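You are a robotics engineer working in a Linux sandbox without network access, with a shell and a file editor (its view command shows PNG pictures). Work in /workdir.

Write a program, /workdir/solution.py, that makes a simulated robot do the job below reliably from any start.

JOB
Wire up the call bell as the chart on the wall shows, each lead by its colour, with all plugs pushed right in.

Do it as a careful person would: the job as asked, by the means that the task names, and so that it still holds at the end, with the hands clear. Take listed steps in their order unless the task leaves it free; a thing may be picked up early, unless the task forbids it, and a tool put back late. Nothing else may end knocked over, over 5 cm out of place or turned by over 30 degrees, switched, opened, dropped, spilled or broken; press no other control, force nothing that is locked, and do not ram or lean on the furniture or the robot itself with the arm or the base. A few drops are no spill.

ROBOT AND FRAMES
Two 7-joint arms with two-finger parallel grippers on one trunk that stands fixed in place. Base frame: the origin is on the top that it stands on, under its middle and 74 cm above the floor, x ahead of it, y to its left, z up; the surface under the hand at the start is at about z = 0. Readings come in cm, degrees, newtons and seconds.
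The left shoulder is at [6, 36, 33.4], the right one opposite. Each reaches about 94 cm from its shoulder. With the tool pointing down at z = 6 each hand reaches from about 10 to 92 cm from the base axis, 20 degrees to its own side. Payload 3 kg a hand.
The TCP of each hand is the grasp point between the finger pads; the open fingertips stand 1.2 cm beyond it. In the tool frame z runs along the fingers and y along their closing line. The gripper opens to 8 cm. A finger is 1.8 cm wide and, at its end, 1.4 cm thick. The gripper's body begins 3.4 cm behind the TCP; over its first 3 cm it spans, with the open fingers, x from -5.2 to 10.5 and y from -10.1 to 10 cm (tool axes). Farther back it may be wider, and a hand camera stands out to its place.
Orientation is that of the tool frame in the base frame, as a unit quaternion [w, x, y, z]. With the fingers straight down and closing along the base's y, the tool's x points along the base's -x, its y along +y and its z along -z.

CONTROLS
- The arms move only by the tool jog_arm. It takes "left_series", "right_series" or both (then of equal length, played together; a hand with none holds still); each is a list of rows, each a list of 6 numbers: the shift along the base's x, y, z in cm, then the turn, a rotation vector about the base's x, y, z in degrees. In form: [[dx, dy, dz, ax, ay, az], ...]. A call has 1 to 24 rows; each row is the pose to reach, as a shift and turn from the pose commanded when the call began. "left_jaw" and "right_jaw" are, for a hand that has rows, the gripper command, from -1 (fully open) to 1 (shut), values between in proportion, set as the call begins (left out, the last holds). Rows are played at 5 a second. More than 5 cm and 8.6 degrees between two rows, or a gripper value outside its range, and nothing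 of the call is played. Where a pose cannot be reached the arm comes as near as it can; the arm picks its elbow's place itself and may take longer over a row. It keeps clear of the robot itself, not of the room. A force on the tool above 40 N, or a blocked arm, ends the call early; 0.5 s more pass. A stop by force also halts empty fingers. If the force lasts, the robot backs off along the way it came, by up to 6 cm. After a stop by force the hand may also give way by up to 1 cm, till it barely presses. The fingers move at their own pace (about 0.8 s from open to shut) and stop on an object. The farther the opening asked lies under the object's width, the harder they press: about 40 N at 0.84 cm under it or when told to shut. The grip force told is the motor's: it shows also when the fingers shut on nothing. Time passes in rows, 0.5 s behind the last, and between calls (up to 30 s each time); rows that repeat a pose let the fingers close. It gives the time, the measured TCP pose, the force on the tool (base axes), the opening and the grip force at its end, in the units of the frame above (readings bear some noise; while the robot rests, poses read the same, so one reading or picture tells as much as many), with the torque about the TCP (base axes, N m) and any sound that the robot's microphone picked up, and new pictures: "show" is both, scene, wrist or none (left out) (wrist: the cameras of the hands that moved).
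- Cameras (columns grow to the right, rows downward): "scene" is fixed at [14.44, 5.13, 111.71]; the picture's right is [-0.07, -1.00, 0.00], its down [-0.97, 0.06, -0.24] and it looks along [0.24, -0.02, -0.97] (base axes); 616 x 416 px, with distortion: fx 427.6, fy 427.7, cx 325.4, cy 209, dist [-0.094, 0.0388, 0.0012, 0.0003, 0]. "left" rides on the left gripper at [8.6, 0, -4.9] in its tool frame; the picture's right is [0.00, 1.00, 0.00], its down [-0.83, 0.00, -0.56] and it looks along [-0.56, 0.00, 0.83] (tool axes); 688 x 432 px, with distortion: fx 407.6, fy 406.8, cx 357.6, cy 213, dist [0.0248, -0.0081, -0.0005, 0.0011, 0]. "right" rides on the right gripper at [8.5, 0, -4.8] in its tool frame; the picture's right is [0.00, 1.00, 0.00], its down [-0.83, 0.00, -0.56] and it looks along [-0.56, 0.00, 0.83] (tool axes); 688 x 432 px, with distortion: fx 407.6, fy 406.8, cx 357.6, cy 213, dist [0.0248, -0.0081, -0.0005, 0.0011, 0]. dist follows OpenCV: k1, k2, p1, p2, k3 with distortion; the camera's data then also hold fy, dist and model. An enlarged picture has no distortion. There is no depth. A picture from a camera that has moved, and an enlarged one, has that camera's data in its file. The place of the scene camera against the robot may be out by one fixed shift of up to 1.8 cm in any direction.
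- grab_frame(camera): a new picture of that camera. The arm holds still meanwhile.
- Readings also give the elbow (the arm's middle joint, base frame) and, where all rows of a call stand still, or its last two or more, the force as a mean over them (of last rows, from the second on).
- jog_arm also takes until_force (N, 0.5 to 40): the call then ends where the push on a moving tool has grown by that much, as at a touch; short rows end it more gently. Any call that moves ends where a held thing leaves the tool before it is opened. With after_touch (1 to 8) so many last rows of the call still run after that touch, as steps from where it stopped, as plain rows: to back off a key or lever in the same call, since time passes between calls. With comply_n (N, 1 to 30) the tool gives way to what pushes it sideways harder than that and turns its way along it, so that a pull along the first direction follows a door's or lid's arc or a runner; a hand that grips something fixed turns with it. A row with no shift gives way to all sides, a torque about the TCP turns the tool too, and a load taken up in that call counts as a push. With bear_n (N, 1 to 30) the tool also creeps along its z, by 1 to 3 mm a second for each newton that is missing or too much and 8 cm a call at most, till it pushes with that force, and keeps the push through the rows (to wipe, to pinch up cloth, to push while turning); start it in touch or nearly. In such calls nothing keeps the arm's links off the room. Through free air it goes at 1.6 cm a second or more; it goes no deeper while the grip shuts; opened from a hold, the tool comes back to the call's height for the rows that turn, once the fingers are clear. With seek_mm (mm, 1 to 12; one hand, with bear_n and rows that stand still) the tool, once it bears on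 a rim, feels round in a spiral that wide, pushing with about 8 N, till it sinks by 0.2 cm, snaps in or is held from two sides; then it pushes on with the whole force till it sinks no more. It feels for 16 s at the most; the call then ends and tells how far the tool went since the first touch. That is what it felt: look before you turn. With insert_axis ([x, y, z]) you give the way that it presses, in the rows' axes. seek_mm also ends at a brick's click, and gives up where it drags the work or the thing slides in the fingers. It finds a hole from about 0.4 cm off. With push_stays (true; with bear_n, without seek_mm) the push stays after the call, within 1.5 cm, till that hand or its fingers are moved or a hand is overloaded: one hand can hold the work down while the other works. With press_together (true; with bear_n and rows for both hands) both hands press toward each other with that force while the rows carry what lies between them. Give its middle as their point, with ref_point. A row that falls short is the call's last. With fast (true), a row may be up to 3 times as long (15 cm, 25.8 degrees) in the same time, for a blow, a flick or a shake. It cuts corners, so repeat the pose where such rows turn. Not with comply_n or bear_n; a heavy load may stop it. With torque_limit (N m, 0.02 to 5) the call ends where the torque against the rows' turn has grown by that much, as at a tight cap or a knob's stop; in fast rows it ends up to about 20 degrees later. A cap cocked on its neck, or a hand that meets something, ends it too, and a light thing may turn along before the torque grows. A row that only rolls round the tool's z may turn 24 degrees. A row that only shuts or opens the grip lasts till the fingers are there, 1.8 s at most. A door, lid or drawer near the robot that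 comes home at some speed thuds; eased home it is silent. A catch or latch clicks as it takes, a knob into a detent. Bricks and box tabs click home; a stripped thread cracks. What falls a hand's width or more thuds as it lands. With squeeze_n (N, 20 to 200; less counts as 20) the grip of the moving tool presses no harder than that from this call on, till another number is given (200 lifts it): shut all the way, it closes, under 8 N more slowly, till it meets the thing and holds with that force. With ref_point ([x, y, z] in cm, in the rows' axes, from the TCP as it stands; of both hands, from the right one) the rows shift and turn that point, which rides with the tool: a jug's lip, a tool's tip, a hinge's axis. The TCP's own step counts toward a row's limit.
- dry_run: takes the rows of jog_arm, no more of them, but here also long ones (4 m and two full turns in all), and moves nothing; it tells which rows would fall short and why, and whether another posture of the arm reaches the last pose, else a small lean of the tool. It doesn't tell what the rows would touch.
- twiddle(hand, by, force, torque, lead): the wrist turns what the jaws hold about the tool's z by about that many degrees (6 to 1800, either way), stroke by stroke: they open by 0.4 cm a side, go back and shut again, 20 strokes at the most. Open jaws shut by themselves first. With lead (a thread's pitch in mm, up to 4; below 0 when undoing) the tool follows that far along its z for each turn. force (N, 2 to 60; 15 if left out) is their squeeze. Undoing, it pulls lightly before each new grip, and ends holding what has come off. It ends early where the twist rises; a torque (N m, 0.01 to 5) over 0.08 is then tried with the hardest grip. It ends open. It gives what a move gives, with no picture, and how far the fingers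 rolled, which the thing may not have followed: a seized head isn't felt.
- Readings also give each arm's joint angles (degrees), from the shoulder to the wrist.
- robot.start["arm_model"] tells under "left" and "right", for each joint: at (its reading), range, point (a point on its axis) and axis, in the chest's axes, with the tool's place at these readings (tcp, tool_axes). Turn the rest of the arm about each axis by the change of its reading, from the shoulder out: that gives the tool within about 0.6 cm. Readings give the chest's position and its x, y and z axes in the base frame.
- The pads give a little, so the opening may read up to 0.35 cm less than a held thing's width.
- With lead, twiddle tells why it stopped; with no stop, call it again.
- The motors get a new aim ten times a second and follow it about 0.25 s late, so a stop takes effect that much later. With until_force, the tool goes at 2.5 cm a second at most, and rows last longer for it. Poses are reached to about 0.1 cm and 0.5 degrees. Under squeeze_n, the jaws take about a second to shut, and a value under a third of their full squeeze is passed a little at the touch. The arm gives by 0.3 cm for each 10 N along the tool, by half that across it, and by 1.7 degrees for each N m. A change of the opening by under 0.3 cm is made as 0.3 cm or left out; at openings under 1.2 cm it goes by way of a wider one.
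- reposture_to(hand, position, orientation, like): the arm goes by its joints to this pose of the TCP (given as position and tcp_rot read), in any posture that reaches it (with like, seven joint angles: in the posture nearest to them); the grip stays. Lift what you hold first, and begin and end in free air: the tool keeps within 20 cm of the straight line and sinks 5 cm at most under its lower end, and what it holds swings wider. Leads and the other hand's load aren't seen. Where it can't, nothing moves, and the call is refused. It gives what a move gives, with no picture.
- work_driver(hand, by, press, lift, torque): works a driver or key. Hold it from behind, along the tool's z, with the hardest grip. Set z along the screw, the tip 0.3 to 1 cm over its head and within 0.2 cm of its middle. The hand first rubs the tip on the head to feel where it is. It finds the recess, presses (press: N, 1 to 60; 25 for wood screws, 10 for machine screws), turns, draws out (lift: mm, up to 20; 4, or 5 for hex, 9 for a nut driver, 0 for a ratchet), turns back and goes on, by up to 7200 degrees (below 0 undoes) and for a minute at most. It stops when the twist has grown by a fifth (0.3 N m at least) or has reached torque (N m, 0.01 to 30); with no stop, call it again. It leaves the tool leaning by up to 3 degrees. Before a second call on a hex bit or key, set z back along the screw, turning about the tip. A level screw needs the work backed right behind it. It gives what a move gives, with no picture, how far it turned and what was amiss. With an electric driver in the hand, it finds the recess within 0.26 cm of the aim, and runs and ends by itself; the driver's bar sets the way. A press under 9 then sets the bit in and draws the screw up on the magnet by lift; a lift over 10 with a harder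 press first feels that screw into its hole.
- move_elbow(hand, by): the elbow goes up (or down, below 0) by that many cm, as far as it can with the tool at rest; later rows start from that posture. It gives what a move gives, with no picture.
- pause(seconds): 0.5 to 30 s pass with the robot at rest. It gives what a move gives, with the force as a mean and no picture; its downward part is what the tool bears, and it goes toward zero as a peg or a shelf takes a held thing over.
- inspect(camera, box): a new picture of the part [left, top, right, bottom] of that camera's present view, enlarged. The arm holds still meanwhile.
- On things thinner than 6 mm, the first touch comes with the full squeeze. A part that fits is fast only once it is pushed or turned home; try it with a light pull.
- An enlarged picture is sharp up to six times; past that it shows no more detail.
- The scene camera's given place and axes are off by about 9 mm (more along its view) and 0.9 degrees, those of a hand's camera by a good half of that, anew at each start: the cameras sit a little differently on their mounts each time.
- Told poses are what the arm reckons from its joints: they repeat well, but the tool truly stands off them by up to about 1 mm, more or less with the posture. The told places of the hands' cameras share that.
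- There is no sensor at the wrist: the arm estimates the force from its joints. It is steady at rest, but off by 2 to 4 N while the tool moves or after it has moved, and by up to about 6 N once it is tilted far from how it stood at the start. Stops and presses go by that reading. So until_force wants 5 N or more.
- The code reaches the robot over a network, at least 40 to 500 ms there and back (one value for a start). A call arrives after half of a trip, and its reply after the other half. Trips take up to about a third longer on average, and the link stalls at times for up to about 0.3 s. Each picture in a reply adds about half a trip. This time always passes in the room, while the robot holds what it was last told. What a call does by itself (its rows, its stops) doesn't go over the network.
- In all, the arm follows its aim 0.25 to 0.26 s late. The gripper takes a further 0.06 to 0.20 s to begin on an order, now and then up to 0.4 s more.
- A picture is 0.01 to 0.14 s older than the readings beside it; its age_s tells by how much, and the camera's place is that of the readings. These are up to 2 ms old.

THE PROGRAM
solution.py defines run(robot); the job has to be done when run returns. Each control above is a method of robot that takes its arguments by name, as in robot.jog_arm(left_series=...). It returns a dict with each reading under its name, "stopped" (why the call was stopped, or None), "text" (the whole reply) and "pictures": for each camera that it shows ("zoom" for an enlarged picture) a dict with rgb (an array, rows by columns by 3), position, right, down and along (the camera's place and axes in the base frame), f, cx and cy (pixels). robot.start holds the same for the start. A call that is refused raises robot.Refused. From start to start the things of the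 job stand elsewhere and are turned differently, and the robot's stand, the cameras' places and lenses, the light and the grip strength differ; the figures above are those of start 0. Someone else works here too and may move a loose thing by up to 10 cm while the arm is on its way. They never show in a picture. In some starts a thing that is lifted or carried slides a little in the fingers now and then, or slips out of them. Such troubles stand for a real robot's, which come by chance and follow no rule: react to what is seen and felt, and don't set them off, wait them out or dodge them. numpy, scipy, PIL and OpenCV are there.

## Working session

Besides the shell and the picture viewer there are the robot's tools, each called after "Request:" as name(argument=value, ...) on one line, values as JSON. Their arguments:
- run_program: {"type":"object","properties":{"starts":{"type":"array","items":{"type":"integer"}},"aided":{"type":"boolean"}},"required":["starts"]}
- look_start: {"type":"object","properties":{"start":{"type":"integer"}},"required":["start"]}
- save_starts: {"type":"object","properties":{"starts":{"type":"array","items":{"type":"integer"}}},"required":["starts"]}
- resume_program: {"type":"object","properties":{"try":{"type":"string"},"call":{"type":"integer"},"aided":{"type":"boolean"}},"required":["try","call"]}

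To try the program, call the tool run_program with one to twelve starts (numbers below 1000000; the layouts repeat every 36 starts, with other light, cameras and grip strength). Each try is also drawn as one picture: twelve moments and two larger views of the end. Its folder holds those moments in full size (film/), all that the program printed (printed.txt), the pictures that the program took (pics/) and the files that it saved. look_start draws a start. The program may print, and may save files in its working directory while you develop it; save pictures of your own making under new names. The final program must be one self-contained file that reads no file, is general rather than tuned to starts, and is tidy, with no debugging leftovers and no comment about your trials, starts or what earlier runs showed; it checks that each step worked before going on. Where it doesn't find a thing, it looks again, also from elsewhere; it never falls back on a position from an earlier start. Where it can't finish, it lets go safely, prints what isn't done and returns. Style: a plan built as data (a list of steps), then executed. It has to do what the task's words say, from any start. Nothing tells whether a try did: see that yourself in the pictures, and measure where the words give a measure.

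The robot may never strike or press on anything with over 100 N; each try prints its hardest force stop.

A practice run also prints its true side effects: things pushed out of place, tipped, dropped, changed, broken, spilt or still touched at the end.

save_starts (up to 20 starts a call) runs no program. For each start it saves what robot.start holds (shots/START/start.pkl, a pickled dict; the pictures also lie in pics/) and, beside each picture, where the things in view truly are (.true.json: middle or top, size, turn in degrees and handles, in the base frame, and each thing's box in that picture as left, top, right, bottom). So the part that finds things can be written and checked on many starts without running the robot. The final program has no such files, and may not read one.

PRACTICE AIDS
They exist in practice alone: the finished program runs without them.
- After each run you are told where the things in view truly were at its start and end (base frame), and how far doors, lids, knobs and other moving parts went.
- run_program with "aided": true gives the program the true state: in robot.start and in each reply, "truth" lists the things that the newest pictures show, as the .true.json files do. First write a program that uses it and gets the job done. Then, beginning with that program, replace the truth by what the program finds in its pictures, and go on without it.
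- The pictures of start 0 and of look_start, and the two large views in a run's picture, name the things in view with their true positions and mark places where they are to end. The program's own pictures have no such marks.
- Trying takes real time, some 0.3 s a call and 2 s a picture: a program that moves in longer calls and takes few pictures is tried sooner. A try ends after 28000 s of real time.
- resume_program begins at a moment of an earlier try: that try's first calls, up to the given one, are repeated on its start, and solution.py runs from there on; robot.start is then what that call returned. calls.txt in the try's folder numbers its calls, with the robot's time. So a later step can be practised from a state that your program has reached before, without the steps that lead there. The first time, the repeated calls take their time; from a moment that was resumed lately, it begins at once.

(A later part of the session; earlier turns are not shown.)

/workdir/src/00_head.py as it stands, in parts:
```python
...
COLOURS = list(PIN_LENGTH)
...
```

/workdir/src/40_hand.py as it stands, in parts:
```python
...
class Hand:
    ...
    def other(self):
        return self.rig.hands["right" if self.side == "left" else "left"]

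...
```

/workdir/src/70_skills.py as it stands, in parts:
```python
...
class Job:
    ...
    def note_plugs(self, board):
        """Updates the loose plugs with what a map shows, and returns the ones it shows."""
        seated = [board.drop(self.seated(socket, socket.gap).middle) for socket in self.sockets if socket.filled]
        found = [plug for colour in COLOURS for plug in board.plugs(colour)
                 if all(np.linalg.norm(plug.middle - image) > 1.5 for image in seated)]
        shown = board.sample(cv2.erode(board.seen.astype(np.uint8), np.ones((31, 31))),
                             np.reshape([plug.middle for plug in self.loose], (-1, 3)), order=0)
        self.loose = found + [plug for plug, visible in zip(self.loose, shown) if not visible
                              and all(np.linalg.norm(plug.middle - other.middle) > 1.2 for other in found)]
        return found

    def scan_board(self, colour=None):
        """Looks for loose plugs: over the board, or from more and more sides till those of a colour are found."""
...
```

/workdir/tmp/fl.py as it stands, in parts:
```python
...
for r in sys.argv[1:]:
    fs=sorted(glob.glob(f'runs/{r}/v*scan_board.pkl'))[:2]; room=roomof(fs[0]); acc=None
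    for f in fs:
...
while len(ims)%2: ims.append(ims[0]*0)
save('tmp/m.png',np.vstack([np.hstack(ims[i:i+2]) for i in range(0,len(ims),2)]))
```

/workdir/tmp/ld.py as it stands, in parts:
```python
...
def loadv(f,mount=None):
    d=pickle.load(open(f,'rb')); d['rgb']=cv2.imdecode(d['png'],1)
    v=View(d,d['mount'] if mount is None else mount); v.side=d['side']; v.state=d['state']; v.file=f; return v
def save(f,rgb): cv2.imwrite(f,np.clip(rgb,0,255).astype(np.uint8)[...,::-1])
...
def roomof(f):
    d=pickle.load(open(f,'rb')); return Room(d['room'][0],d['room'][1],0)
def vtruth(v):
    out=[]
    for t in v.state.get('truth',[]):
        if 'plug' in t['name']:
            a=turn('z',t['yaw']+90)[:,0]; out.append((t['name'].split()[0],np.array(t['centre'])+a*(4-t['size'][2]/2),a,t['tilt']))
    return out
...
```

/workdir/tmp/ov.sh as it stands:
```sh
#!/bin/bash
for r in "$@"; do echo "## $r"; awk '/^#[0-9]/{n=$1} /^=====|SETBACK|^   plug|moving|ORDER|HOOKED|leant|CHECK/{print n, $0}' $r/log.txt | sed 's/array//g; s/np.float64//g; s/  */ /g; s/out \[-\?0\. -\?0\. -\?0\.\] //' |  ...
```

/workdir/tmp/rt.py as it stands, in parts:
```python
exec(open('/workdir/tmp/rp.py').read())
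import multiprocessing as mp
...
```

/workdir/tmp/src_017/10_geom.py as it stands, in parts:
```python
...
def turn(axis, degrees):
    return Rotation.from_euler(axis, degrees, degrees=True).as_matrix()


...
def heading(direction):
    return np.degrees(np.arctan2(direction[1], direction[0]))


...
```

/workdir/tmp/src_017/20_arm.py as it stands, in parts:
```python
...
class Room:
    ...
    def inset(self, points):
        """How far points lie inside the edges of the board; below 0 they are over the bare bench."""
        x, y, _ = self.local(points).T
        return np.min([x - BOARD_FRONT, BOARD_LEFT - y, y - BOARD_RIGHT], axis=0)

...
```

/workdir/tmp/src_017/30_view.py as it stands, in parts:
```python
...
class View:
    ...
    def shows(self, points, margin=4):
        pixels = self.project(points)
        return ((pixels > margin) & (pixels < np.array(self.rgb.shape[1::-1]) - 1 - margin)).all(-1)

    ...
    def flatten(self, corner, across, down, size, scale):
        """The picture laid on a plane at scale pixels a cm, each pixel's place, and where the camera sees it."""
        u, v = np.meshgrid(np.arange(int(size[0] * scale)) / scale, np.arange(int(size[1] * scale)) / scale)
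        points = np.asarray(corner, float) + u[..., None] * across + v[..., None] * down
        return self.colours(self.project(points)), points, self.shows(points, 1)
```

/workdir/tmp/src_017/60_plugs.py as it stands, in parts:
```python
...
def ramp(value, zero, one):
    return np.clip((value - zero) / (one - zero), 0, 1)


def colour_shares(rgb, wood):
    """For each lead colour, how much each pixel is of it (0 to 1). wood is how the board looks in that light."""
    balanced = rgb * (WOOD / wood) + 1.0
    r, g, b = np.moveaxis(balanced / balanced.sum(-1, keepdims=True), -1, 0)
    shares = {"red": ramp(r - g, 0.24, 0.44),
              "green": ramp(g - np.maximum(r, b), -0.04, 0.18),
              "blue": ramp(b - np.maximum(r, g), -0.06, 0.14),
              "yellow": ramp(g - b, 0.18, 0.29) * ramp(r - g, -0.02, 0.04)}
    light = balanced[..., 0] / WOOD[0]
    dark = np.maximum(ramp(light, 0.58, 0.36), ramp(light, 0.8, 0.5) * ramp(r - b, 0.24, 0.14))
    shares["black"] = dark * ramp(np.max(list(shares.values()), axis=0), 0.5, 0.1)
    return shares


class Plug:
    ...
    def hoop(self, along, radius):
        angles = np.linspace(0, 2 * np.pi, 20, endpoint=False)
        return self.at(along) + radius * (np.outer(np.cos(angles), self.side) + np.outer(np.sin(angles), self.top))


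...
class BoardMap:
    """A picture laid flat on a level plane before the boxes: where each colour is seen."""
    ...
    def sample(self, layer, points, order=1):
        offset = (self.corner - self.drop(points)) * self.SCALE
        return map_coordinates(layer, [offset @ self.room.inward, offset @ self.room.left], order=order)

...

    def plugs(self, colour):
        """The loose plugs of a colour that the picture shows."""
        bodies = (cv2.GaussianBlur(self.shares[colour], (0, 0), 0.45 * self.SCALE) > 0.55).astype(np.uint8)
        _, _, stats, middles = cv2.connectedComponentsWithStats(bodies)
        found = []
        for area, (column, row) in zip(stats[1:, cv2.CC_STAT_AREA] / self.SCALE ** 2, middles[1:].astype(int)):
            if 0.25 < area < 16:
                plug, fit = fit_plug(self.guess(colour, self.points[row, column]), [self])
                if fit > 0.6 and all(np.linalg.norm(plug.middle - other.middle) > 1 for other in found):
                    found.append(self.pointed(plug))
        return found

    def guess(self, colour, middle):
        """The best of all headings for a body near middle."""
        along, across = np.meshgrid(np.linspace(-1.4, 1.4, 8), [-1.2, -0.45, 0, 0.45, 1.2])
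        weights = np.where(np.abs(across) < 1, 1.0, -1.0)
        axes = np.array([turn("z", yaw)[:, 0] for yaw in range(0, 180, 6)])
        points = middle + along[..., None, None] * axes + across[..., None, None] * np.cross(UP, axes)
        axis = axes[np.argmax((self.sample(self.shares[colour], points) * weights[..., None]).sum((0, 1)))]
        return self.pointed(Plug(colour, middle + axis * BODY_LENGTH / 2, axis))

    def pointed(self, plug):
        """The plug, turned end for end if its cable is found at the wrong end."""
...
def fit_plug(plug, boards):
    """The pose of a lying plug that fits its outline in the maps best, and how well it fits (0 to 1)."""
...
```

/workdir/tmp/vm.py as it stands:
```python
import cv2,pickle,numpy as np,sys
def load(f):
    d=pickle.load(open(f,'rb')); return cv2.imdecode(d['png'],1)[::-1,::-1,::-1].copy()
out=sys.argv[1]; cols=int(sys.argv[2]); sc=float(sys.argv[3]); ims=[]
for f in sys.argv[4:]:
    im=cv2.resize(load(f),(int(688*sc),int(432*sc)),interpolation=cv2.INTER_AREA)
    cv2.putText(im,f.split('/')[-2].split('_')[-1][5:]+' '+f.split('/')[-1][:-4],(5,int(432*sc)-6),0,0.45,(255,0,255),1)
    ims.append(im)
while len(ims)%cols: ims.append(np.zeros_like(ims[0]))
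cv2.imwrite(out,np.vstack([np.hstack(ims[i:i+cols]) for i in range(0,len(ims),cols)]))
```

```bash
cd /workdir && cat > tmp/xs.py <<'EOF'
exec(open('/workdir/tmp/rp.py').read())
def overlaps(self):
    lines={c:(self.shares[c]>0.5).astype(np.uint8) for c in COLOURS}
    mended={c:bridged(lines[c]) for c in COLOURS}
    return lines,mended
def bridged(mask):
    out=mask.copy()
    for a in range(0,180,12):
        k=np.zeros((25,25),np.uint8); d=np.round(12*np.array([np.cos(np.radians(a)),np.sin(np.radians(a))])).astype(int)
        cv2.line(k,tuple(map(int,12-d)),tuple(map(int,12+d)),1)
        along=cv2.morphologyEx(mask,cv2.MORPH_OPEN,k[8:17,8:17])
        out|=cv2.morphologyEx(along,cv2.MORPH_CLOSE,k)
    return out
ims=[]
for r in sys.argv[1:]:
    fs=sorted(glob.glob(f'runs/{r}/v*scan_board.pkl')); fs=fs[0:4:2] if r.startswith('019') else fs[:2]
    room=roomof(fs[0]); tot=Counter(); acc=None
    for f in fs:
        v=loadv(f); b=BoardMap(v,room); lines,m=overlaps(b)
        im=v.flatten(b.corner,-room.left,-room.inward,(96,46),10)[0]*b.seen[...,None]*1.2
        for a,c in permutations(COLOURS,2):
            x=(lines[a]&m[c]&~lines[c])>0; tot[a,c]+=x.sum(); im[x]=(255,0,255)
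        w=(b.seen*(1e-3+np.exp(-(np.linalg.norm(b.points[...,:2]-v.eye[:2],axis=-1)/12)**2)))
        if acc is None: acc,W=im,w
        else: acc=np.where((w>W)[...,None],im,acc)
    print(r,{f'{a[:3]}/{c[:3]}':int(n) for (a,c),n in tot.items() if n})
    im=np.ascontiguousarray(np.clip(acc[20:360,130:810],0,255)).astype(np.uint8); cv2.putText(im,r,(4,14),0,0.5,(255,255,255),1); ims.append(im)
while len(ims)%2: ims.append(ims[0]*0)
save('tmp/m.png',np.vstack([np.hstack(ims[i:i+2]) for i in range(0,len(ims),2)]))
EOF
python3 tmp/xs.py 019_start{0,1,2,3,4,5,6} 017_start65
```

```text
019_start0 {'bla/red': 313, 'bla/gre': 245, 'bla/blu': 144, 'bla/yel': 205, 'red/bla': 1, 'gre/bla': 7, 'blu/bla': 16, 'yel/bla': 1, 'yel/gre': 1}
019_start1 {'bla/red': 348, 'bla/gre': 310, 'bla/blu': 169, 'bla/yel': 328, 'red/bla': 14, 'red/yel': 17, 'gre/bla': 27, 'blu/bla': 23, 'yel/bla': 5}
019_start2 {'bla/red': 332, 'bla/gre': 200, 'bla/blu': 150, 'bla/yel': 214, 'red/bla': 8, 'gre/bla': 47, 'gre/red': 11, 'blu/bla': 1, 'yel/bla': 2}
019_start3 {'bla/red': 361, 'bla/gre': 337, 'bla/blu': 143, 'bla/yel': 118, 'red/bla': 36, 'gre/bla': 46, 'blu/bla': 6, 'blu/yel': 33, 'yel/blu': 15}
019_start4 {'bla/red': 324, 'bla/gre': 236, 'bla/blu': 143, 'bla/yel': 190, 'red/yel': 34, 'gre/bla': 59, 'blu/bla': 19, 'yel/bla': 8}
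019_start5 {'bla/red': 326, 'bla/gre': 254, 'bla/blu': 149, 'bla/yel': 103, 'red/bla': 60, 'gre/bla': 10, 'blu/bla': 1, 'yel/bla': 7, 'yel/gre': 1}
019_start6 {'bla/red': 363, 'bla/gre': 285, 'bla/blu': 116, 'bla/yel': 207, 'red/bla': 20, 'red/yel': 24, 'gre/bla': 12, 'blu/yel': 9, 'yel/bla': 17, 'yel/red': 37, 'yel/blu': 8}
017_start65 {'bla/red': 334, 'bla/gre': 221, 'bla/blu': 169, 'bla/yel': 116, 'red/bla': 40, 'gre/bla': 11, 'blu/bla': 35}
```

View /workdir/tmp/m.png

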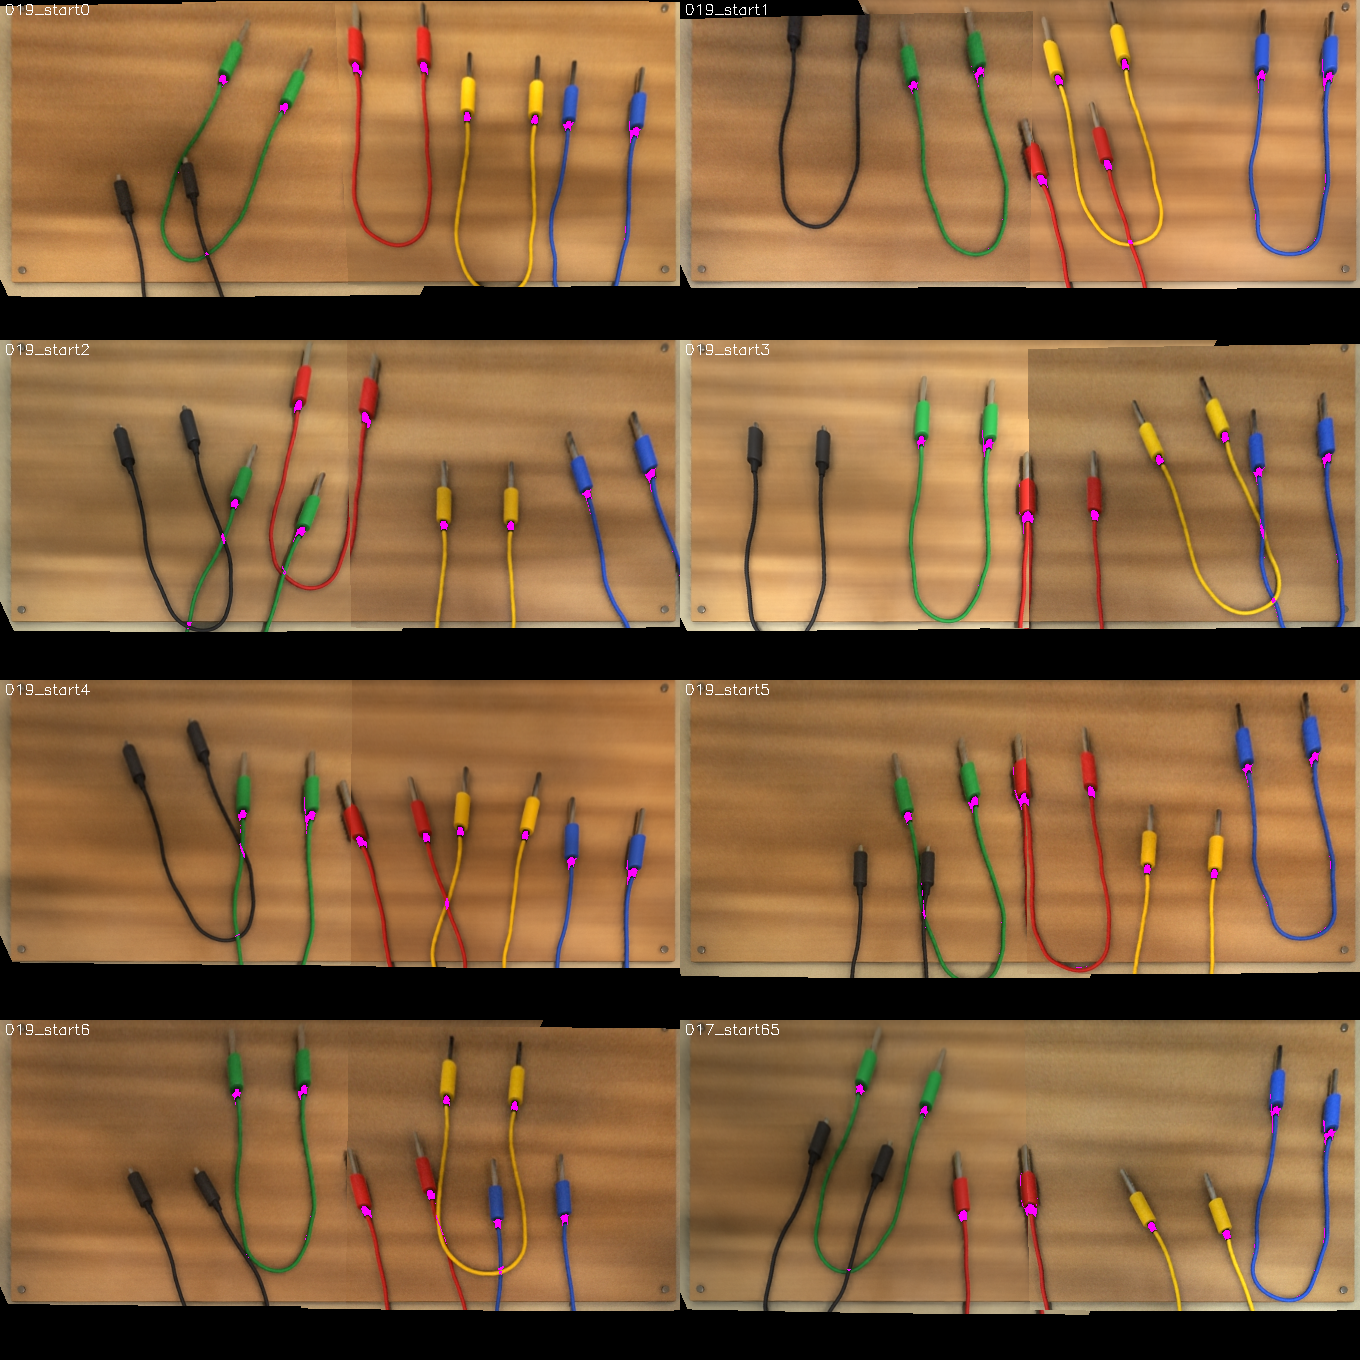

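```bash
cd /workdir && for s in 36 64 38 53; do tmp/ov.sh runs/017_start$s | grep -v CHECK | grep -B3 -A2 -E "SETBACK|HOOKED" | cut -c1-150; echo; done
```

```text
#290 plug black [36.8 4.7 1.2] 32 to 19 push 98.1 ('right', -0.0) out [-2.3 -1.4 0. ] cable 13 []
#290 moving lever 3 skew 0 crowd 0.0 awk 2.3 snag 0.0 [36.8 4.7 1.2] -> [34. 7.4 1.3] 19 trouble 0.0 cost 6.4
#309 plug black [30.1 25.9 1.3] 50 to 19 push 0.0 ('right', -0.0) cable 13 []
#343 SETBACK Setback('a black plug was moved') 
#343 ===== wire the black lead
#352 plug black [35.4 1.3 1.3] -16 to 30 push 21.4 ('right', -0.0) out [-3. 0.8 0. ] cable 13 []

#283 plug yellow [35.4 -6.4 1.3] 19 to 1 push 0.0 ('left', -0.0) out [-1.8 -0.6 -0. ] cable 13 [(([ 38.4, -11.4, 1.3]), -46, (44.6))]
#283 moving lever 0 skew 0 crowd 0.1 awk 2.1 snag 0.0 [ 38.4 -11.4 1.3] -> [ 37. -16.4 1.3] 0 trouble 0.0 cost 4.4
#302 plug yellow [35.4 -6.4 1.3] 19 to 1 push 0.0 ('left', -0.0) out [-2.3 -0.8 -0. ] cable 13 [(([ 37. , -16.4, 1.3]), -52, (0.0))]
#327 SETBACK Setback('the yellow plugs were not found again') 
#327 ===== wire the yellow lead
#336 SETBACK Setback('the yellow plugs were not found again') 
#336 ===== wire the yellow lead
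#345 SETBACK Setback('the yellow plugs were not found again') 
#345 ===== wire the green lead
#356 plug green [38.7 4.1 1.3] -4 to 5 push 65.5 ('right', -0.0) out [-2.1 0.1 0. ] cable 13 [(([33.1, 12.8, 1.3]), 70, (0.0))]

#342 plug green [44.1 17.6 1.3] 3 to -7 push 13.6 ('left', 0.0) cable 13 []
#342 moving lever 11 skew 0 crowd 0.0 awk 5.1 snag 1.5 [44.1 17.6 1.3] -> [34.4 17.3 1.3] 60 trouble 0.0 cost 12.2
#361 plug green [42.8 19.3 1.3] 19 to -7 push 0.0 ('right', 0.0) out [-4.3 -1.5 0. ] cable 13 []
#379 SETBACK Setback("the right hand did not get to its place (stopped in row 9 (right hand): the force on the tool changed by as much as was asked; t
#379 ===== wire the green lead
#390 plug green [40.3 16.3 1.3] 26 to -7 push 28.2 ('right', 0.0) out [-1.3 -0.6 0. ] cable 3 []
#390 moving NONE 0
#390 moving lever 1 skew -52 crowd 3.6 awk 6.7 snag 1.1 [40.3 16.3 1.3] -> [41.7 20.9 1.3] 30 trouble 0.0 cost 19.8
#394 SETBACK Setback('something lies under the fingers') 
#396 ===== wire the green lead
#405 plug green [40.5 15.9 1.3] 25 to -7 push 33.8 ('right', 0.0) out [-1.6 -0.7 0. ] cable 3 []

#166 ===== wire the black lead
#177 plug black [40. 25.2 1.3] 29 to 31 push 0.0 ('right', -0.0) cable 13 [(([42.9, 19.4, 1.3]), -25, (181.8))]
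#177 moving lever 0 skew 0 crowd 1.7 awk 2.4 snag 0.0 [42.9 19.4 1.3] -> [44.5 22.1 1.3] 17 trouble 0.0 cost 14.7
#182 SETBACK Setback('something lies under the fingers') 
#184 ===== wire the black lead
#193 plug black [40. 25.2 1.3] 29 to 31 push 0.0 ('right', -0.0) cable 13 [(([42.9, 19.5, 1.3]), -25, (203.4))]
```

```bash
cd /workdir && python3 tmp/vm.py tmp/m.png 3 0.66 $(ls runs/017_start36/v*study.pkl | awk '{k=substr($0,index($0,"/v")+2,4)+0; if(k>=333&&k<=343) print}' | tail -3) $(ls runs/017_start64/v*.pkl | awk '{k=substr($0,index($0,"/v")+2,4)+0; if(k>=319&&k<=327) print}' | head -3) $(ls runs/017_start38/v*study.pkl | awk '{k=substr($0,index($0,"/v")+2,4)+0; if(k>=353&&k<=385) print}' | sed -n '1p;4p') $(ls runs/017_start53/v*study.pkl | awk '{k=substr($0,index($0,"/v")+2,4)+0; if(k>=168&&k<=177) print}' | head -1); cat > tmp/dt.py <<'EOF'
exec(open('/workdir/tmp/rp.py').read())
colour=sys.argv[1]
for f in sys.argv[2:]:
    v=loadv(f); b=BoardMap(v,roomof(f))
    print(os.path.basename(f),'truth',[(np.round(s,1),round(heading(a)),t) for c,s,a,t in vtruth(v) if c==colour and s[0]<49])
    bodies = (cv2.GaussianBlur(b.shares[colour], (0, 0), 0.45 * b.SCALE) > 0.55).astype(np.uint8)
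    _, _, stats, middles = cv2.connectedComponentsWithStats(bodies)
    for area, (column, row) in zip(stats[1:, cv2.CC_STAT_AREA] / b.SCALE ** 2, middles[1:].astype(int)):
        p,fit=fit_plug(b.guess(colour, b.points[row, column]), [b]); print('   ',area,np.round(b.points[row,column],1),np.round(p.shoulder,1),round(heading(p.axis)),round(fit,2))
EOF
python3 tmp/dt.py yellow runs/017_start64/v0321*.pkl runs/017_start64/v0324*.pkl; python3 tmp/dt.py black runs/017_start36/v0337*.pkl runs/017_start65/v0{145,444,547}*.pkl
```

```text
v0321_l_study.pkl truth [(array([ 37.4, -17.7,   1.3]), -52, 90)]
    2.47 [37.1  3.6  1.3] [38.8  4.   1.3] -3 0.7
    4.51 [ 36.7 -16.5   1.3] [ 37.5 -17.6   1.3] -52 0.88
v0324_l_study.pkl truth [(array([ 37.4, -17.7,   1.3]), -52, 90)]
    4.04 [ 36.9 -16.6   1.3] [ 37.6 -17.7   1.3] -52 0.93
v0337_r_study.pkl truth [(array([35.4,  1.3,  1.4]), -17, 88)]
    2.09 [33.8  1.8  1.3] [35.4  1.3  1.3] -16 0.7
v0145_r_study.pkl truth [(array([35.1,  6.2,  2. ]), -70, 76)]
    2.82 [35.   7.7  1.3] [35.3  6.1  1.3] -75 0.73
v0444_r_study.pkl truth [(array([37.1,  4.1,  1.4]), -71, 88)]
    0.1 [37.   4.6  1.3] [37.1  3.9  1.3] -73 0.54
v0547_r_study.pkl truth [(array([37.1,  4.1,  1.4]), -71, 88)]
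    0.56 [36.9  4.7  1.3] [37.1  4.   1.3] -73 0.6
    0.04 [36.1  7.2  1.3] [36.4  6.2  1.3] -69 0.43
```

View /workdir/tmp/m.png

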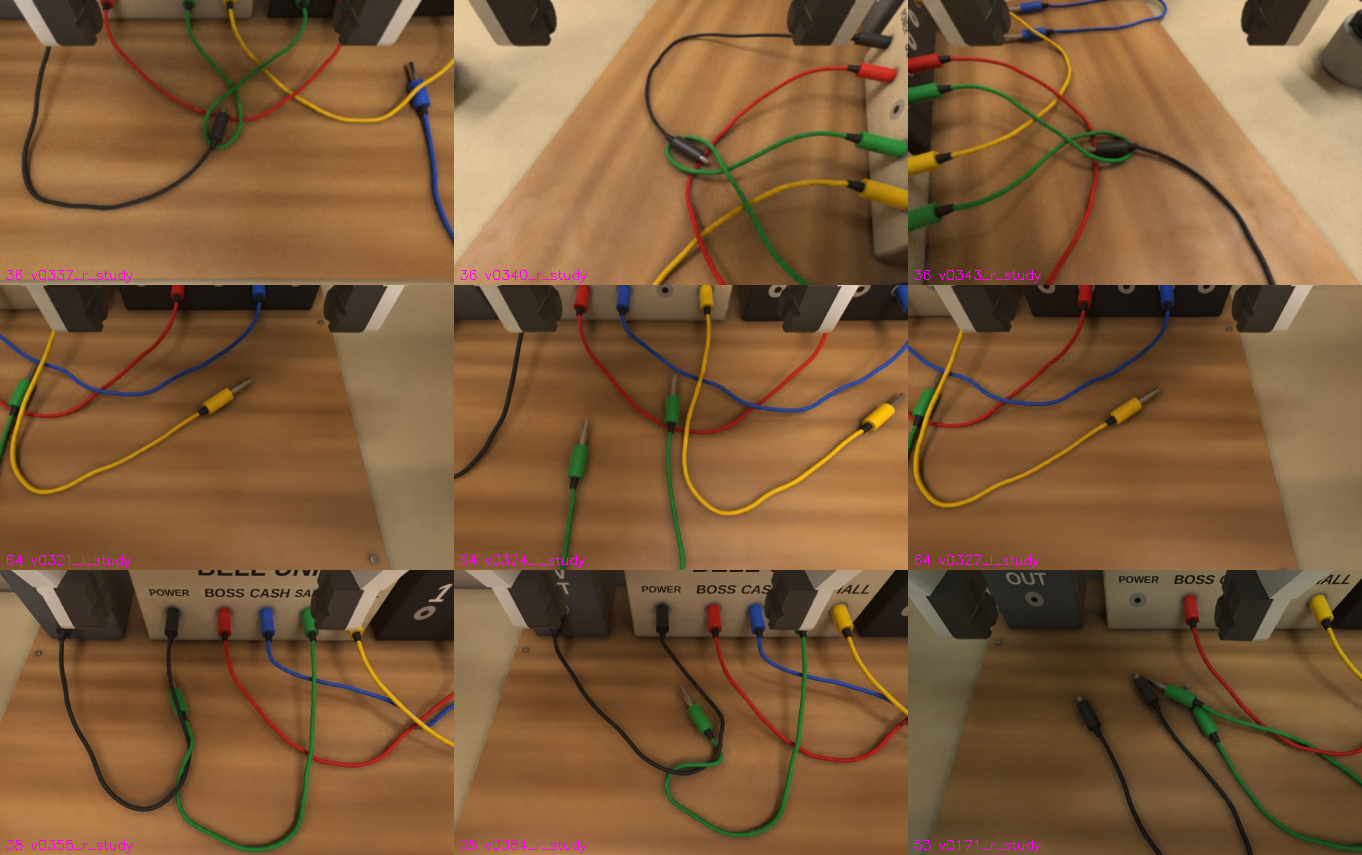

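```bash
cd /workdir && python3 - <<'EOF'
def sub(f,a,b):
    s=open(f).read(); assert s.count(a)==1,(f,a,s.count(a)); open(f,'w').write(s.replace(a,b))
sub('src/60_plugs.py','''    shares["black"] = dark * ramp(np.max(list(shares.values()), axis=0), 0.5, 0.1)
''','''    gloss = cv2.morphologyEx(dark, cv2.MORPH_CLOSE, disc(4)) * ramp(r - b, 0.2, 0.12)
    shares["black"] = np.maximum(dark, gloss) * ramp(np.max(list(shares.values()), axis=0), 0.5, 0.1)
''')
sub('src/60_plugs.py','''def colour_shares(''','''def disc(radius):
    return cv2.getStructuringElement(cv2.MORPH_ELLIPSE, (2 * radius + 1, 2 * radius + 1))


def bridged(mask, span=19):
    """The mask with the gaps in its lines closed, up to twice span pixels."""
    mended = mask.copy()
    for yaw in range(0, 180, 6):
        end = np.round(span * turn("z", yaw)[:2, 0]).astype(int)
        line = cv2.line(np.zeros((2 * span + 1,) * 2, np.uint8), (span - end).tolist(), (span + end).tolist(), 1)
        along = cv2.morphologyEx(mask, cv2.MORPH_OPEN, line[span - 5:span + 6, span - 5:span + 6])
        mended |= cv2.morphologyEx(along, cv2.MORPH_CLOSE, line)
    return mended


def colour_shares(''')
sub('src/60_plugs.py','''    def plugs(self, colour):
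        """The loose plugs of a colour that the picture shows."""
        bodies = (cv2.GaussianBlur(self.shares[colour], (0, 0), 0.45 * self.SCALE) > 0.55).astype(np.uint8)
        _, _, stats, middles = cv2.connectedComponentsWithStats(bodies)
        found = []
        for area, (column, row) in zip(stats[1:, cv2.CC_STAT_AREA] / self.SCALE ** 2, middles[1:].astype(int)):
            if 0.25 < area < 16:
                plug, fit = fit_plug(self.guess(colour, self.points[row, column]), [self])
                if fit > 0.6 and all(np.linalg.norm(plug.middle - other.middle) > 1 for other in found):
                    found.append(self.pointed(plug))
        return found
''','''    def bodies(self, colour):
        """Where something thicker than a cable is of that colour."""
        return (cv2.GaussianBlur(self.shares[colour], (0, 0), 0.45 * self.SCALE) > 0.55).astype(np.uint8)

    def plugs(self):
        """The loose plugs that the picture shows, the plainest first."""
        candidates, found = [], []
        for colour in COLOURS:
            _, _, stats, middles = cv2.connectedComponentsWithStats(self.bodies(colour))
            for area, (column, row) in zip(stats[1:, cv2.CC_STAT_AREA] / self.SCALE ** 2, middles[1:].astype(int)):
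                if 0.25 < area < 16:
                    plug, fit = fit_plug(self.guess(colour, self.points[row, column]), [self])
                    if fit > 0.6:
                        candidates.append((fit * self.sample(self.shares[colour], plug.hoop(-1.5, 0.5)).mean(), plug))
        for _, plug in sorted(candidates, key=lambda candidate: -candidate[0]):
            if all(np.linalg.norm(plug.middle - other.middle) > 1 for other in found):
                found.append(self.pointed(plug))
        return found

    def crossings(self):
        """For each pair of colours, upper and lower, the places where the one lead is seen to lie across the other."""
        lines = {colour: (share > 0.5).astype(np.uint8) for colour, share in self.shares.items()}
        lines["black"] &= ~cv2.dilate(sum(self.bodies(colour) for colour in COLOURS if colour != "black"), disc(19)).astype(bool)
        gaps = {colour: bridged(line) > cv2.dilate(line, disc(1)) for colour, line in lines.items()}
        return {(upper, lower): self.points[gaps[lower] & (lines[upper] > 0)] for upper, lower in permutations(COLOURS, 2)}
''')
sub('src/70_skills.py','''        found = [plug for colour in COLOURS for plug in board.plugs(colour)
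                 if all(np.linalg.norm(plug.middle - image) > 1.5 for image in seated)]''','''        found = [plug for plug in board.plugs() if all(np.linalg.norm(plug.middle - image) > 1.5 for image in seated)]''')
EOF
cat > tmp/xs.py <<'EOF'
exec(open('/workdir/tmp/rp.py').read())
ims=[]
for r in sys.argv[1:]:
    fs=sorted(glob.glob(f'runs/{r}/v*scan_board.pkl')); fs=fs[0:4:2] if r.startswith('019') else fs[:2]
    room=roomof(fs[0]); tot={}; crops=[]
    for f in fs:
        v=loadv(f); b=BoardMap(v,room)
        for k,p in b.crossings().items():
            if len(p):
                tot.setdefault(k,[]).append((len(p),round(p[:,0].mean()),round(p[:,1].mean())))
        L={c:cv2.dilate((s>0.5).astype(np.uint8),disc(2)) for c,s in b.shares.items()}
        L['black']&=~cv2.dilate(sum(b.bodies(c) for c in COLOURS[1:]),disc(19)).astype(bool)
        for a,c in combinations(COLOURS,2):
            if 'black' in (a,c) and 'green' not in (a,c): continue
            n,_,st,mid=cv2.connectedComponentsWithStats(cv2.dilate(L[a]&L[c],disc(8)))
            for m in mid[1:]:
                p=b.points[int(m[1]),int(m[0])]
                if (f==fs[0])==(p[1]>room.origin[1]) and room.inset(p)>-8 and p[0]<44:
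                    im=np.ascontiguousarray(np.clip(v.flatten(p+[3,2.2,0],-room.left,-room.inward,(4.4,6),22)[0]*1.3,0,255)).astype(np.uint8)
                    cv2.putText(im,f'{r[9:]} {p[0]:.0f},{p[1]:.0f}',(2,12),0,0.4,(255,255,255),1); ims.append(im)
    print(r,{f'{a[:3]}/{c[:3]}':n for (a,c),n in tot.items()})
while len(ims)%14: ims.append(ims[0]*0)
save('tmp/m.png',np.vstack([np.hstack(ims[i:i+14]) for i in range(0,len(ims),14)]))
EOF
python3 tmp/xs.py 019_start{0,1,2,3,4,5,6,7,8,9,10,11} 017_start{36,50,53,56,57,60,61,64,65} 013_start{12,19,23,30}
```

```text
019_start0 {'bla/gre': [(12, 29, 19), (3, 36, 10)], 'bla/yel': [(3, 35, -8)], 'yel/gre': [(1, 36, 10)]}
019_start1 {'bla/red': [(2, 29, 2)], 'bla/yel': [(1, 40, -6)], 'red/yel': [(14, 24, -7)]}
019_start2 {'gre/bla': [(36, 27, 16)], 'bla/blu': [(7, 25, -30)]}
019_start3 {'bla/red': [(9, 29, 0)], 'bla/gre': [(1, 37, 6)], 'bla/yel': [(7, 30, -20)], 'blu/yel': [(44, 29, -21)], 'yel/blu': [(14, 23, -22)]}
019_start4 {'bla/red': [(4, 31, 5)], 'gre/bla': [(34, 31, 18)], 'bla/gre': [(2, 33, 11)], 'red/yel': [(28, 26, -2)]}
019_start5 {'bla/red': [(2, 35, 3)], 'bla/gre': [(28, 26, 13), (2, 35, 7)], 'gre/bla': [(15, 26, 13)], 'bla/blu': [(1, 31, -27)]}
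019_start6 {'bla/red': [(5, 27, 1)], 'bla/yel': [(3, 38, -6), (5, 24, -13)], 'red/yel': [(7, 32, -6)], 'yel/red': [(10, 31, -6), (18, 28, -7)], 'blu/yel': [(7, 24, -13)], 'yel/blu': [(12, 23, -12)]}
019_start7 {'bla/yel': [(3, 35, -6)], 'bla/gre': [(1, 39, 6)], 'blu/bla': [(1, 35, -27)]}
019_start8 {'bla/red': [(5, 35, 2)], 'bla/yel': [(8, 36, -8)], 'bla/gre': [(1, 36, 8)]}
019_start9 {'bla/red': [(2, 33, -2)], 'bla/yel': [(4, 32, -9)], 'bla/gre': [(5, 33, 11)]}
019_start10 {'bla/gre': [(10, 33, 9)]}
019_start11 {'bla/red': [(6, 33, -3)], 'bla/yel': [(1, 40, -8)], 'bla/gre': [(3, 30, 7)]}
017_start36 {'bla/gre': [(9, 30, 19)], 'gre/bla': [(1, 23, 17)]}
017_start50 {'bla/red': [(6, 36, 2)], 'yel/bla': [(2, 34, -10)], 'bla/gre': [(1, 38, 6)], 'bla/blu': [(12, 36, -14)], 'yel/red': [(4, 23, -6)], 'yel/blu': [(19, 31, -16)]}
017_start53 {'bla/red': [(1, 37, -2), (5, 27, 6)], 'bla/gre': [(7, 23, 6), (15, 33, 7)], 'bla/yel': [(8, 36, -8), (1, 20, -10)], 'red/gre': [(57, 25, 6), (63, 24, 6)], 'gre/bla': [(35, 29, 12), (18, 31, 12)], 'gre/red': [(70, 27, 6), (96, 26, 6)], 'red/bla': [(8, 28, 6)], 'yel/red': [(1, 27, 6)], 'yel/gre': [(3, 38, 11)]}
017_start56 {'bla/red': [(10, 36, 0)], 'red/yel': [(19, 32, -9)], 'yel/red': [(41, 29, -9)]}
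017_start57 {'gre/bla': [(15, 23, 18)], 'bla/gre': [(1, 31, 7)]}
017_start60 {'bla/red': [(4, 29, -3)], 'bla/gre': [(5, 39, 10)], 'bla/yel': [(1, 28, -20)], 'blu/yel': [(39, 27, -20)], 'yel/blu': [(28, 29, -20)]}
017_start61 {'bla/red': [(1, 30, 2)], 'bla/gre': [(30, 29, 22), (8, 40, 15)], 'gre/bla': [(27, 32, 22)]}
017_start64 {'bla/blu': [(12, 39, -12)], 'red/gre': [(4, 26, 8), (8, 25, 7)], 'gre/red': [(6, 26, 8), (17, 26, 7)], 'bla/gre': [(4, 26, 7)], 'blu/yel': [(3, 24, -17)], 'yel/red': [(1, 26, 7)]}
017_start65 {'gre/bla': [(2, 23, 26)], 'bla/gre': [(4, 38, 18)]}Traceback (most recent call last):
  File "/workdir/tmp/xs.py", line 5, in <module>
    room=roomof(fs[0]); tot={}; crops=[]
                ~~^^^
IndexError: list index out of range
```

View /workdir/tmp/m.png

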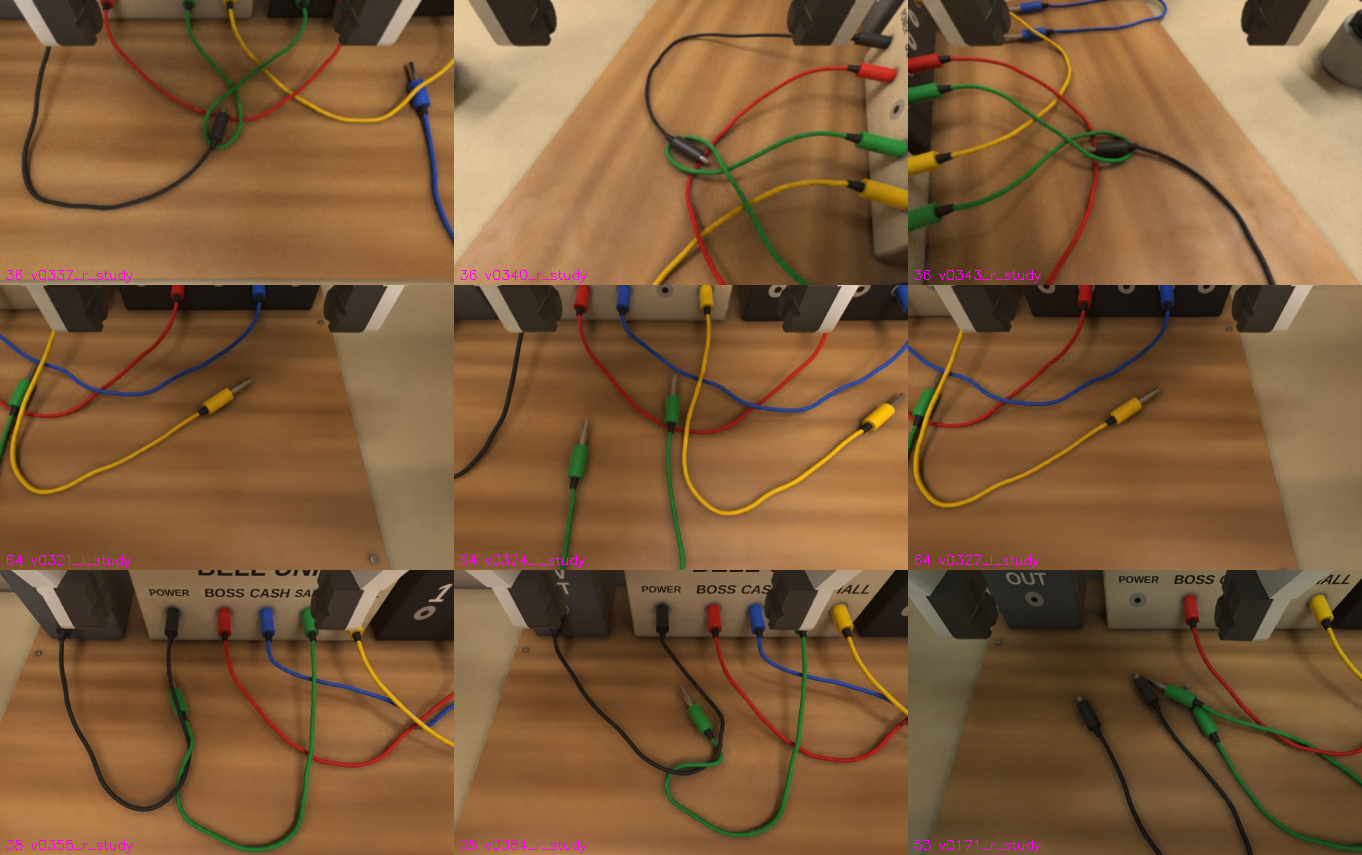

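```bash
cd /workdir && ls -d runs/01[0-3]_* | tr '\n' ' '; python3 tmp/xs.py 019_start{0,1,2,3,4,5,6,7,9,10} 017_start{50,53,56,57,60,61,64,65} 013_start{19,23,30} > /dev/null
```

```text
runs/010_start1 runs/010_start8 runs/011_start1 runs/011_start8 runs/012_start1 runs/012_start8 runs/013_start0 runs/013_start14 runs/013_start19 runs/013_start2 runs/013_start21 runs/013_start23 runs/013_start25 runs/013_start28 runs/013_start29 runs/013_start4 runs/013_start5 runs/013_start6 Traceback (most recent call last):
  File "/workdir/tmp/xs.py", line 5, in <module>
    room=roomof(fs[0]); tot={}; crops=[]
                ~~^^^
IndexError: list index out of range
```

View /workdir/tmp/m.png

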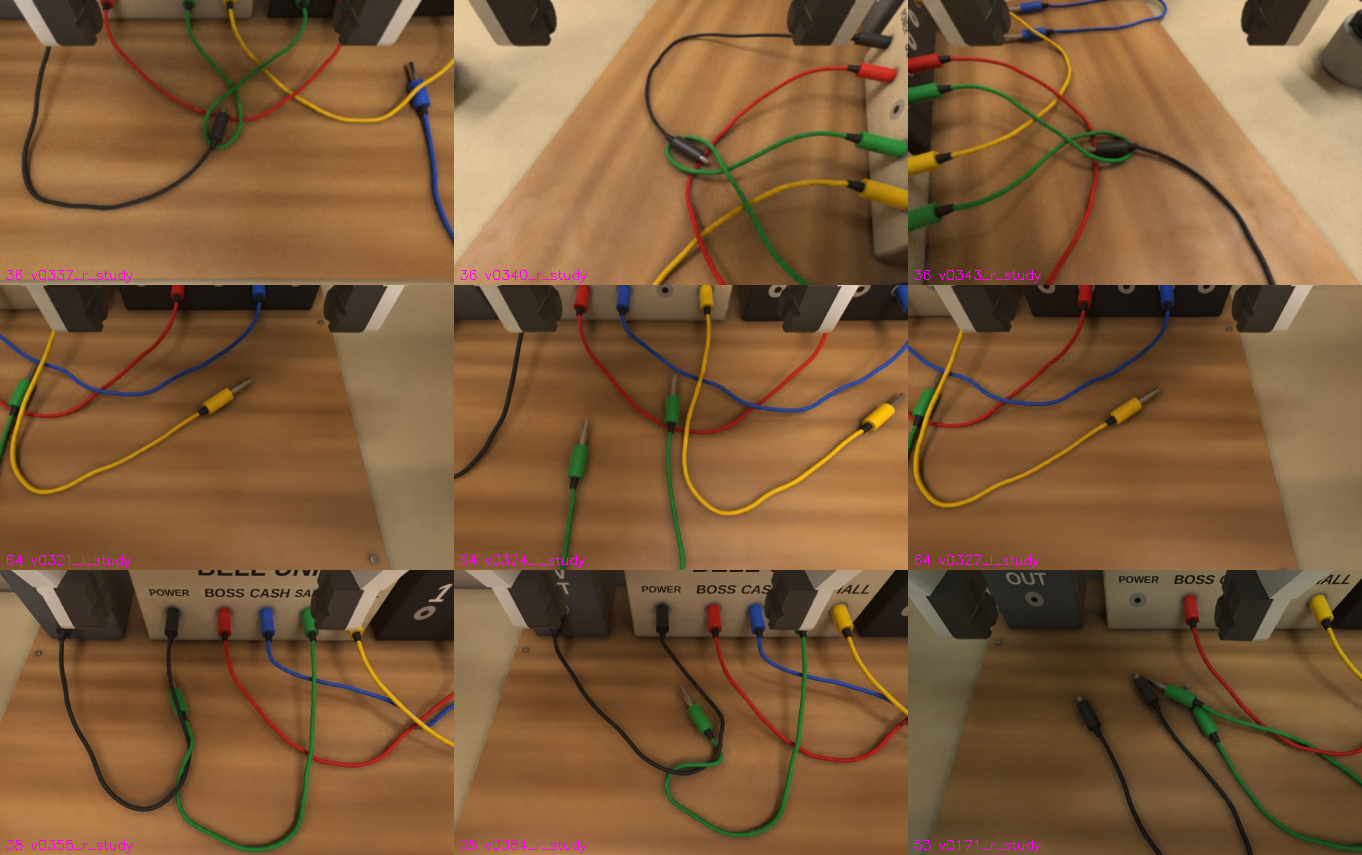

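```bash
cd /workdir && python3 tmp/xs.py 019_start{0,1,2,3,4,5,6,7,9,10} 017_start{50,53,56,57,60,61,64,65} 013_start{19,23} > /dev/null && echo written
```

```text
written
```

View /workdir/tmp/m.png

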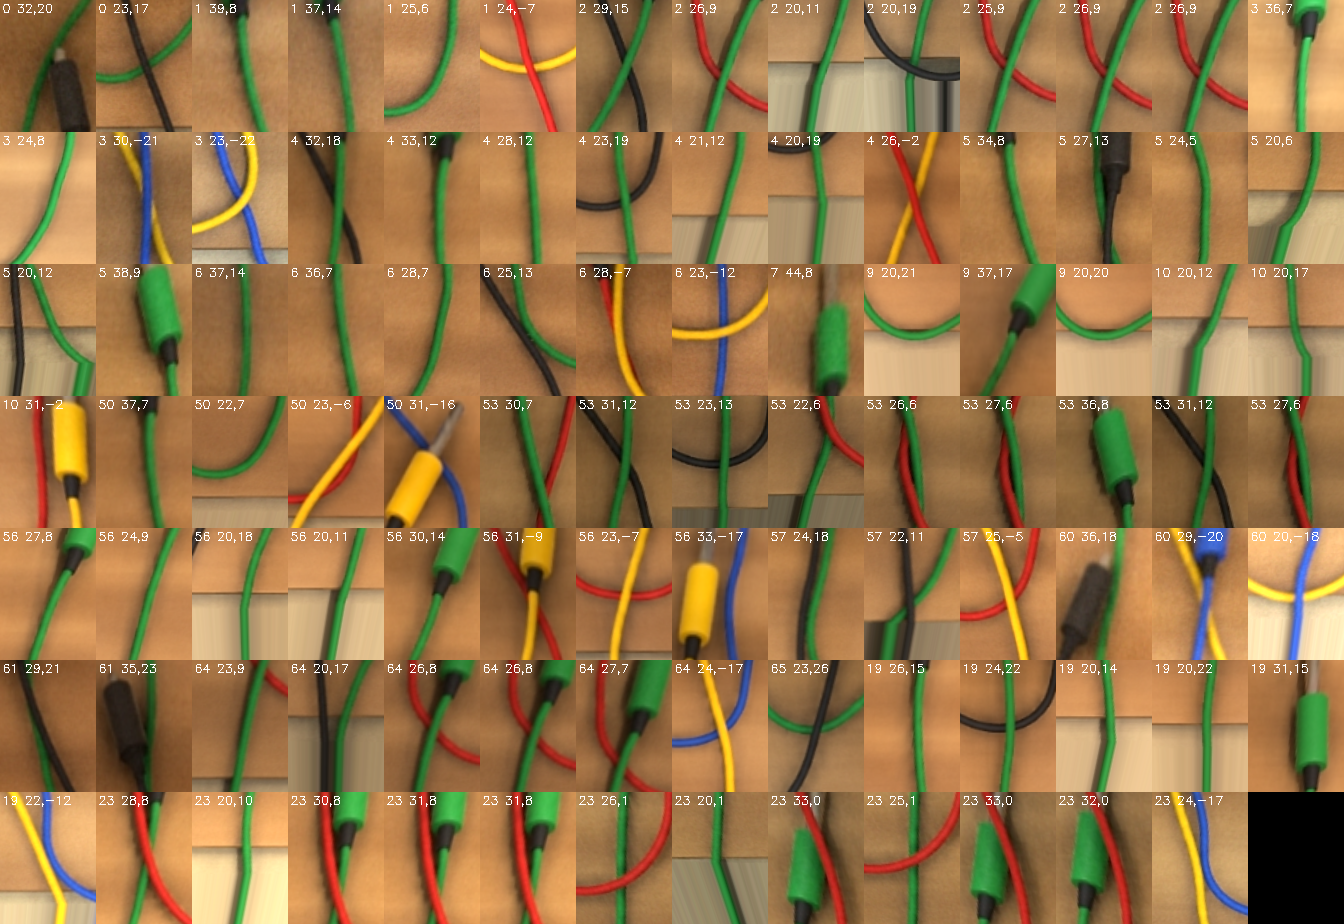

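```bash
cd /workdir && python3 - <<'EOF'
import re
f='src/60_plugs.py'; s=open(f).read()
a=s.index('def bridged'); b=s.index('def colour_shares'); s=s[:a]+s[b:]
a=s.index('    def crossings'); b=s.index('    def guess'); s=s[:a]+s[b:]
s=s.replace('''def disc(radius):
    return cv2.getStructuringElement(cv2.MORPH_ELLIPSE, (2 * radius + 1, 2 * radius + 1))


''','').replace('disc(4))','cv2.getStructuringElement(cv2.MORPH_ELLIPSE, (9, 9)))')
s=s.replace('''    def bodies(self, colour):
        """Where something thicker than a cable is of that colour."""
        return (cv2.GaussianBlur(self.shares[colour], (0, 0), 0.45 * self.SCALE) > 0.55).astype(np.uint8)

''','').replace('''            _, _, stats, middles = cv2.connectedComponentsWithStats(self.bodies(colour))
''','''            bodies = (cv2.GaussianBlur(self.shares[colour], (0, 0), 0.45 * self.SCALE) > 0.55).astype(np.uint8)
            _, _, stats, middles = cv2.connectedComponentsWithStats(bodies)
''')
open(f,'w').write(s)
EOF
python3 tmp/dt.py black runs/017_start36/v0337*.pkl runs/017_start65/v0{145,444,547}*.pkl; cat tmp/cv.py | head -30; python3 tmp/vm.py tmp/m.png 3 0.66 runs/017_start39/v06{19,22,25}*.pkl
```

```text
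v0337_r_study.pkl truth [(array([35.4,  1.3,  1.4]), -17, 88)]
    2.9 [33.9  1.8  1.3] [35.4  1.3  1.3] -16 0.79
v0145_r_study.pkl truth [(array([35.1,  6.2,  2. ]), -70, 76)]
    3.75 [34.9  7.8  1.3] [35.3  6.2  1.3] -75 0.83
v0444_r_study.pkl truth [(array([37.1,  4.1,  1.4]), -71, 88)]
    3.22 [36.7  5.5  1.3] [37.1  3.9  1.3] -73 0.75
v0547_r_study.pkl truth [(array([37.1,  4.1,  1.4]), -71, 88)]
    3.81 [36.7  5.6  1.3] [37.   4.   1.3] -73 0.82
exec(open('/workdir/tmp/rp.py').read())
COL={'black':(0,0,0),'red':(255,0,0),'green':(0,160,0),'blue':(0,0,255),'yellow':(220,200,0)}
for a in sys.argv[1:2]:
    k=0
    if a.endswith('+'): a,k=a[:-1],1
    job,spots,views=replay(a); s=spots[k]; m=s.plug.middle; S=14
    top=np.full((432,432,3),255,np.uint8); side=top.copy()
    P=lambda p:(int(216-(p[1]-m[1])*S),int(216-(p[0]-m[0])*S)); Q=lambda p:(P(p)[0],int(400-p[2]*S*3))
    cl={tuple(p) for p in s.clutter}
    for p,c in zip(s.scene.points,s.scene.colours):
        col=COL[c] if tuple(p) in cl else (255,170,255)
        if p[2]<3.5: cv2.circle(top,P(p),1,col,-1)
        if abs(p[0]-m[0])<3: cv2.circle(side,Q(p),1,col,-1)
    for p in s.cable: cv2.circle(top,P(p),3,(0,200,200),-1); cv2.circle(side,Q(p),3,(0,200,200),-1)
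    row2=np.hstack([cv2.resize(v.rgb,(458,288)) for v in views]); row1=np.hstack([top,side]); row1=np.pad(row1,((0,0),(0,row2.shape[1]-row1.shape[1]),(0,0)))
    save('tmp/m.png',np.vstack([row1,row2]))
```

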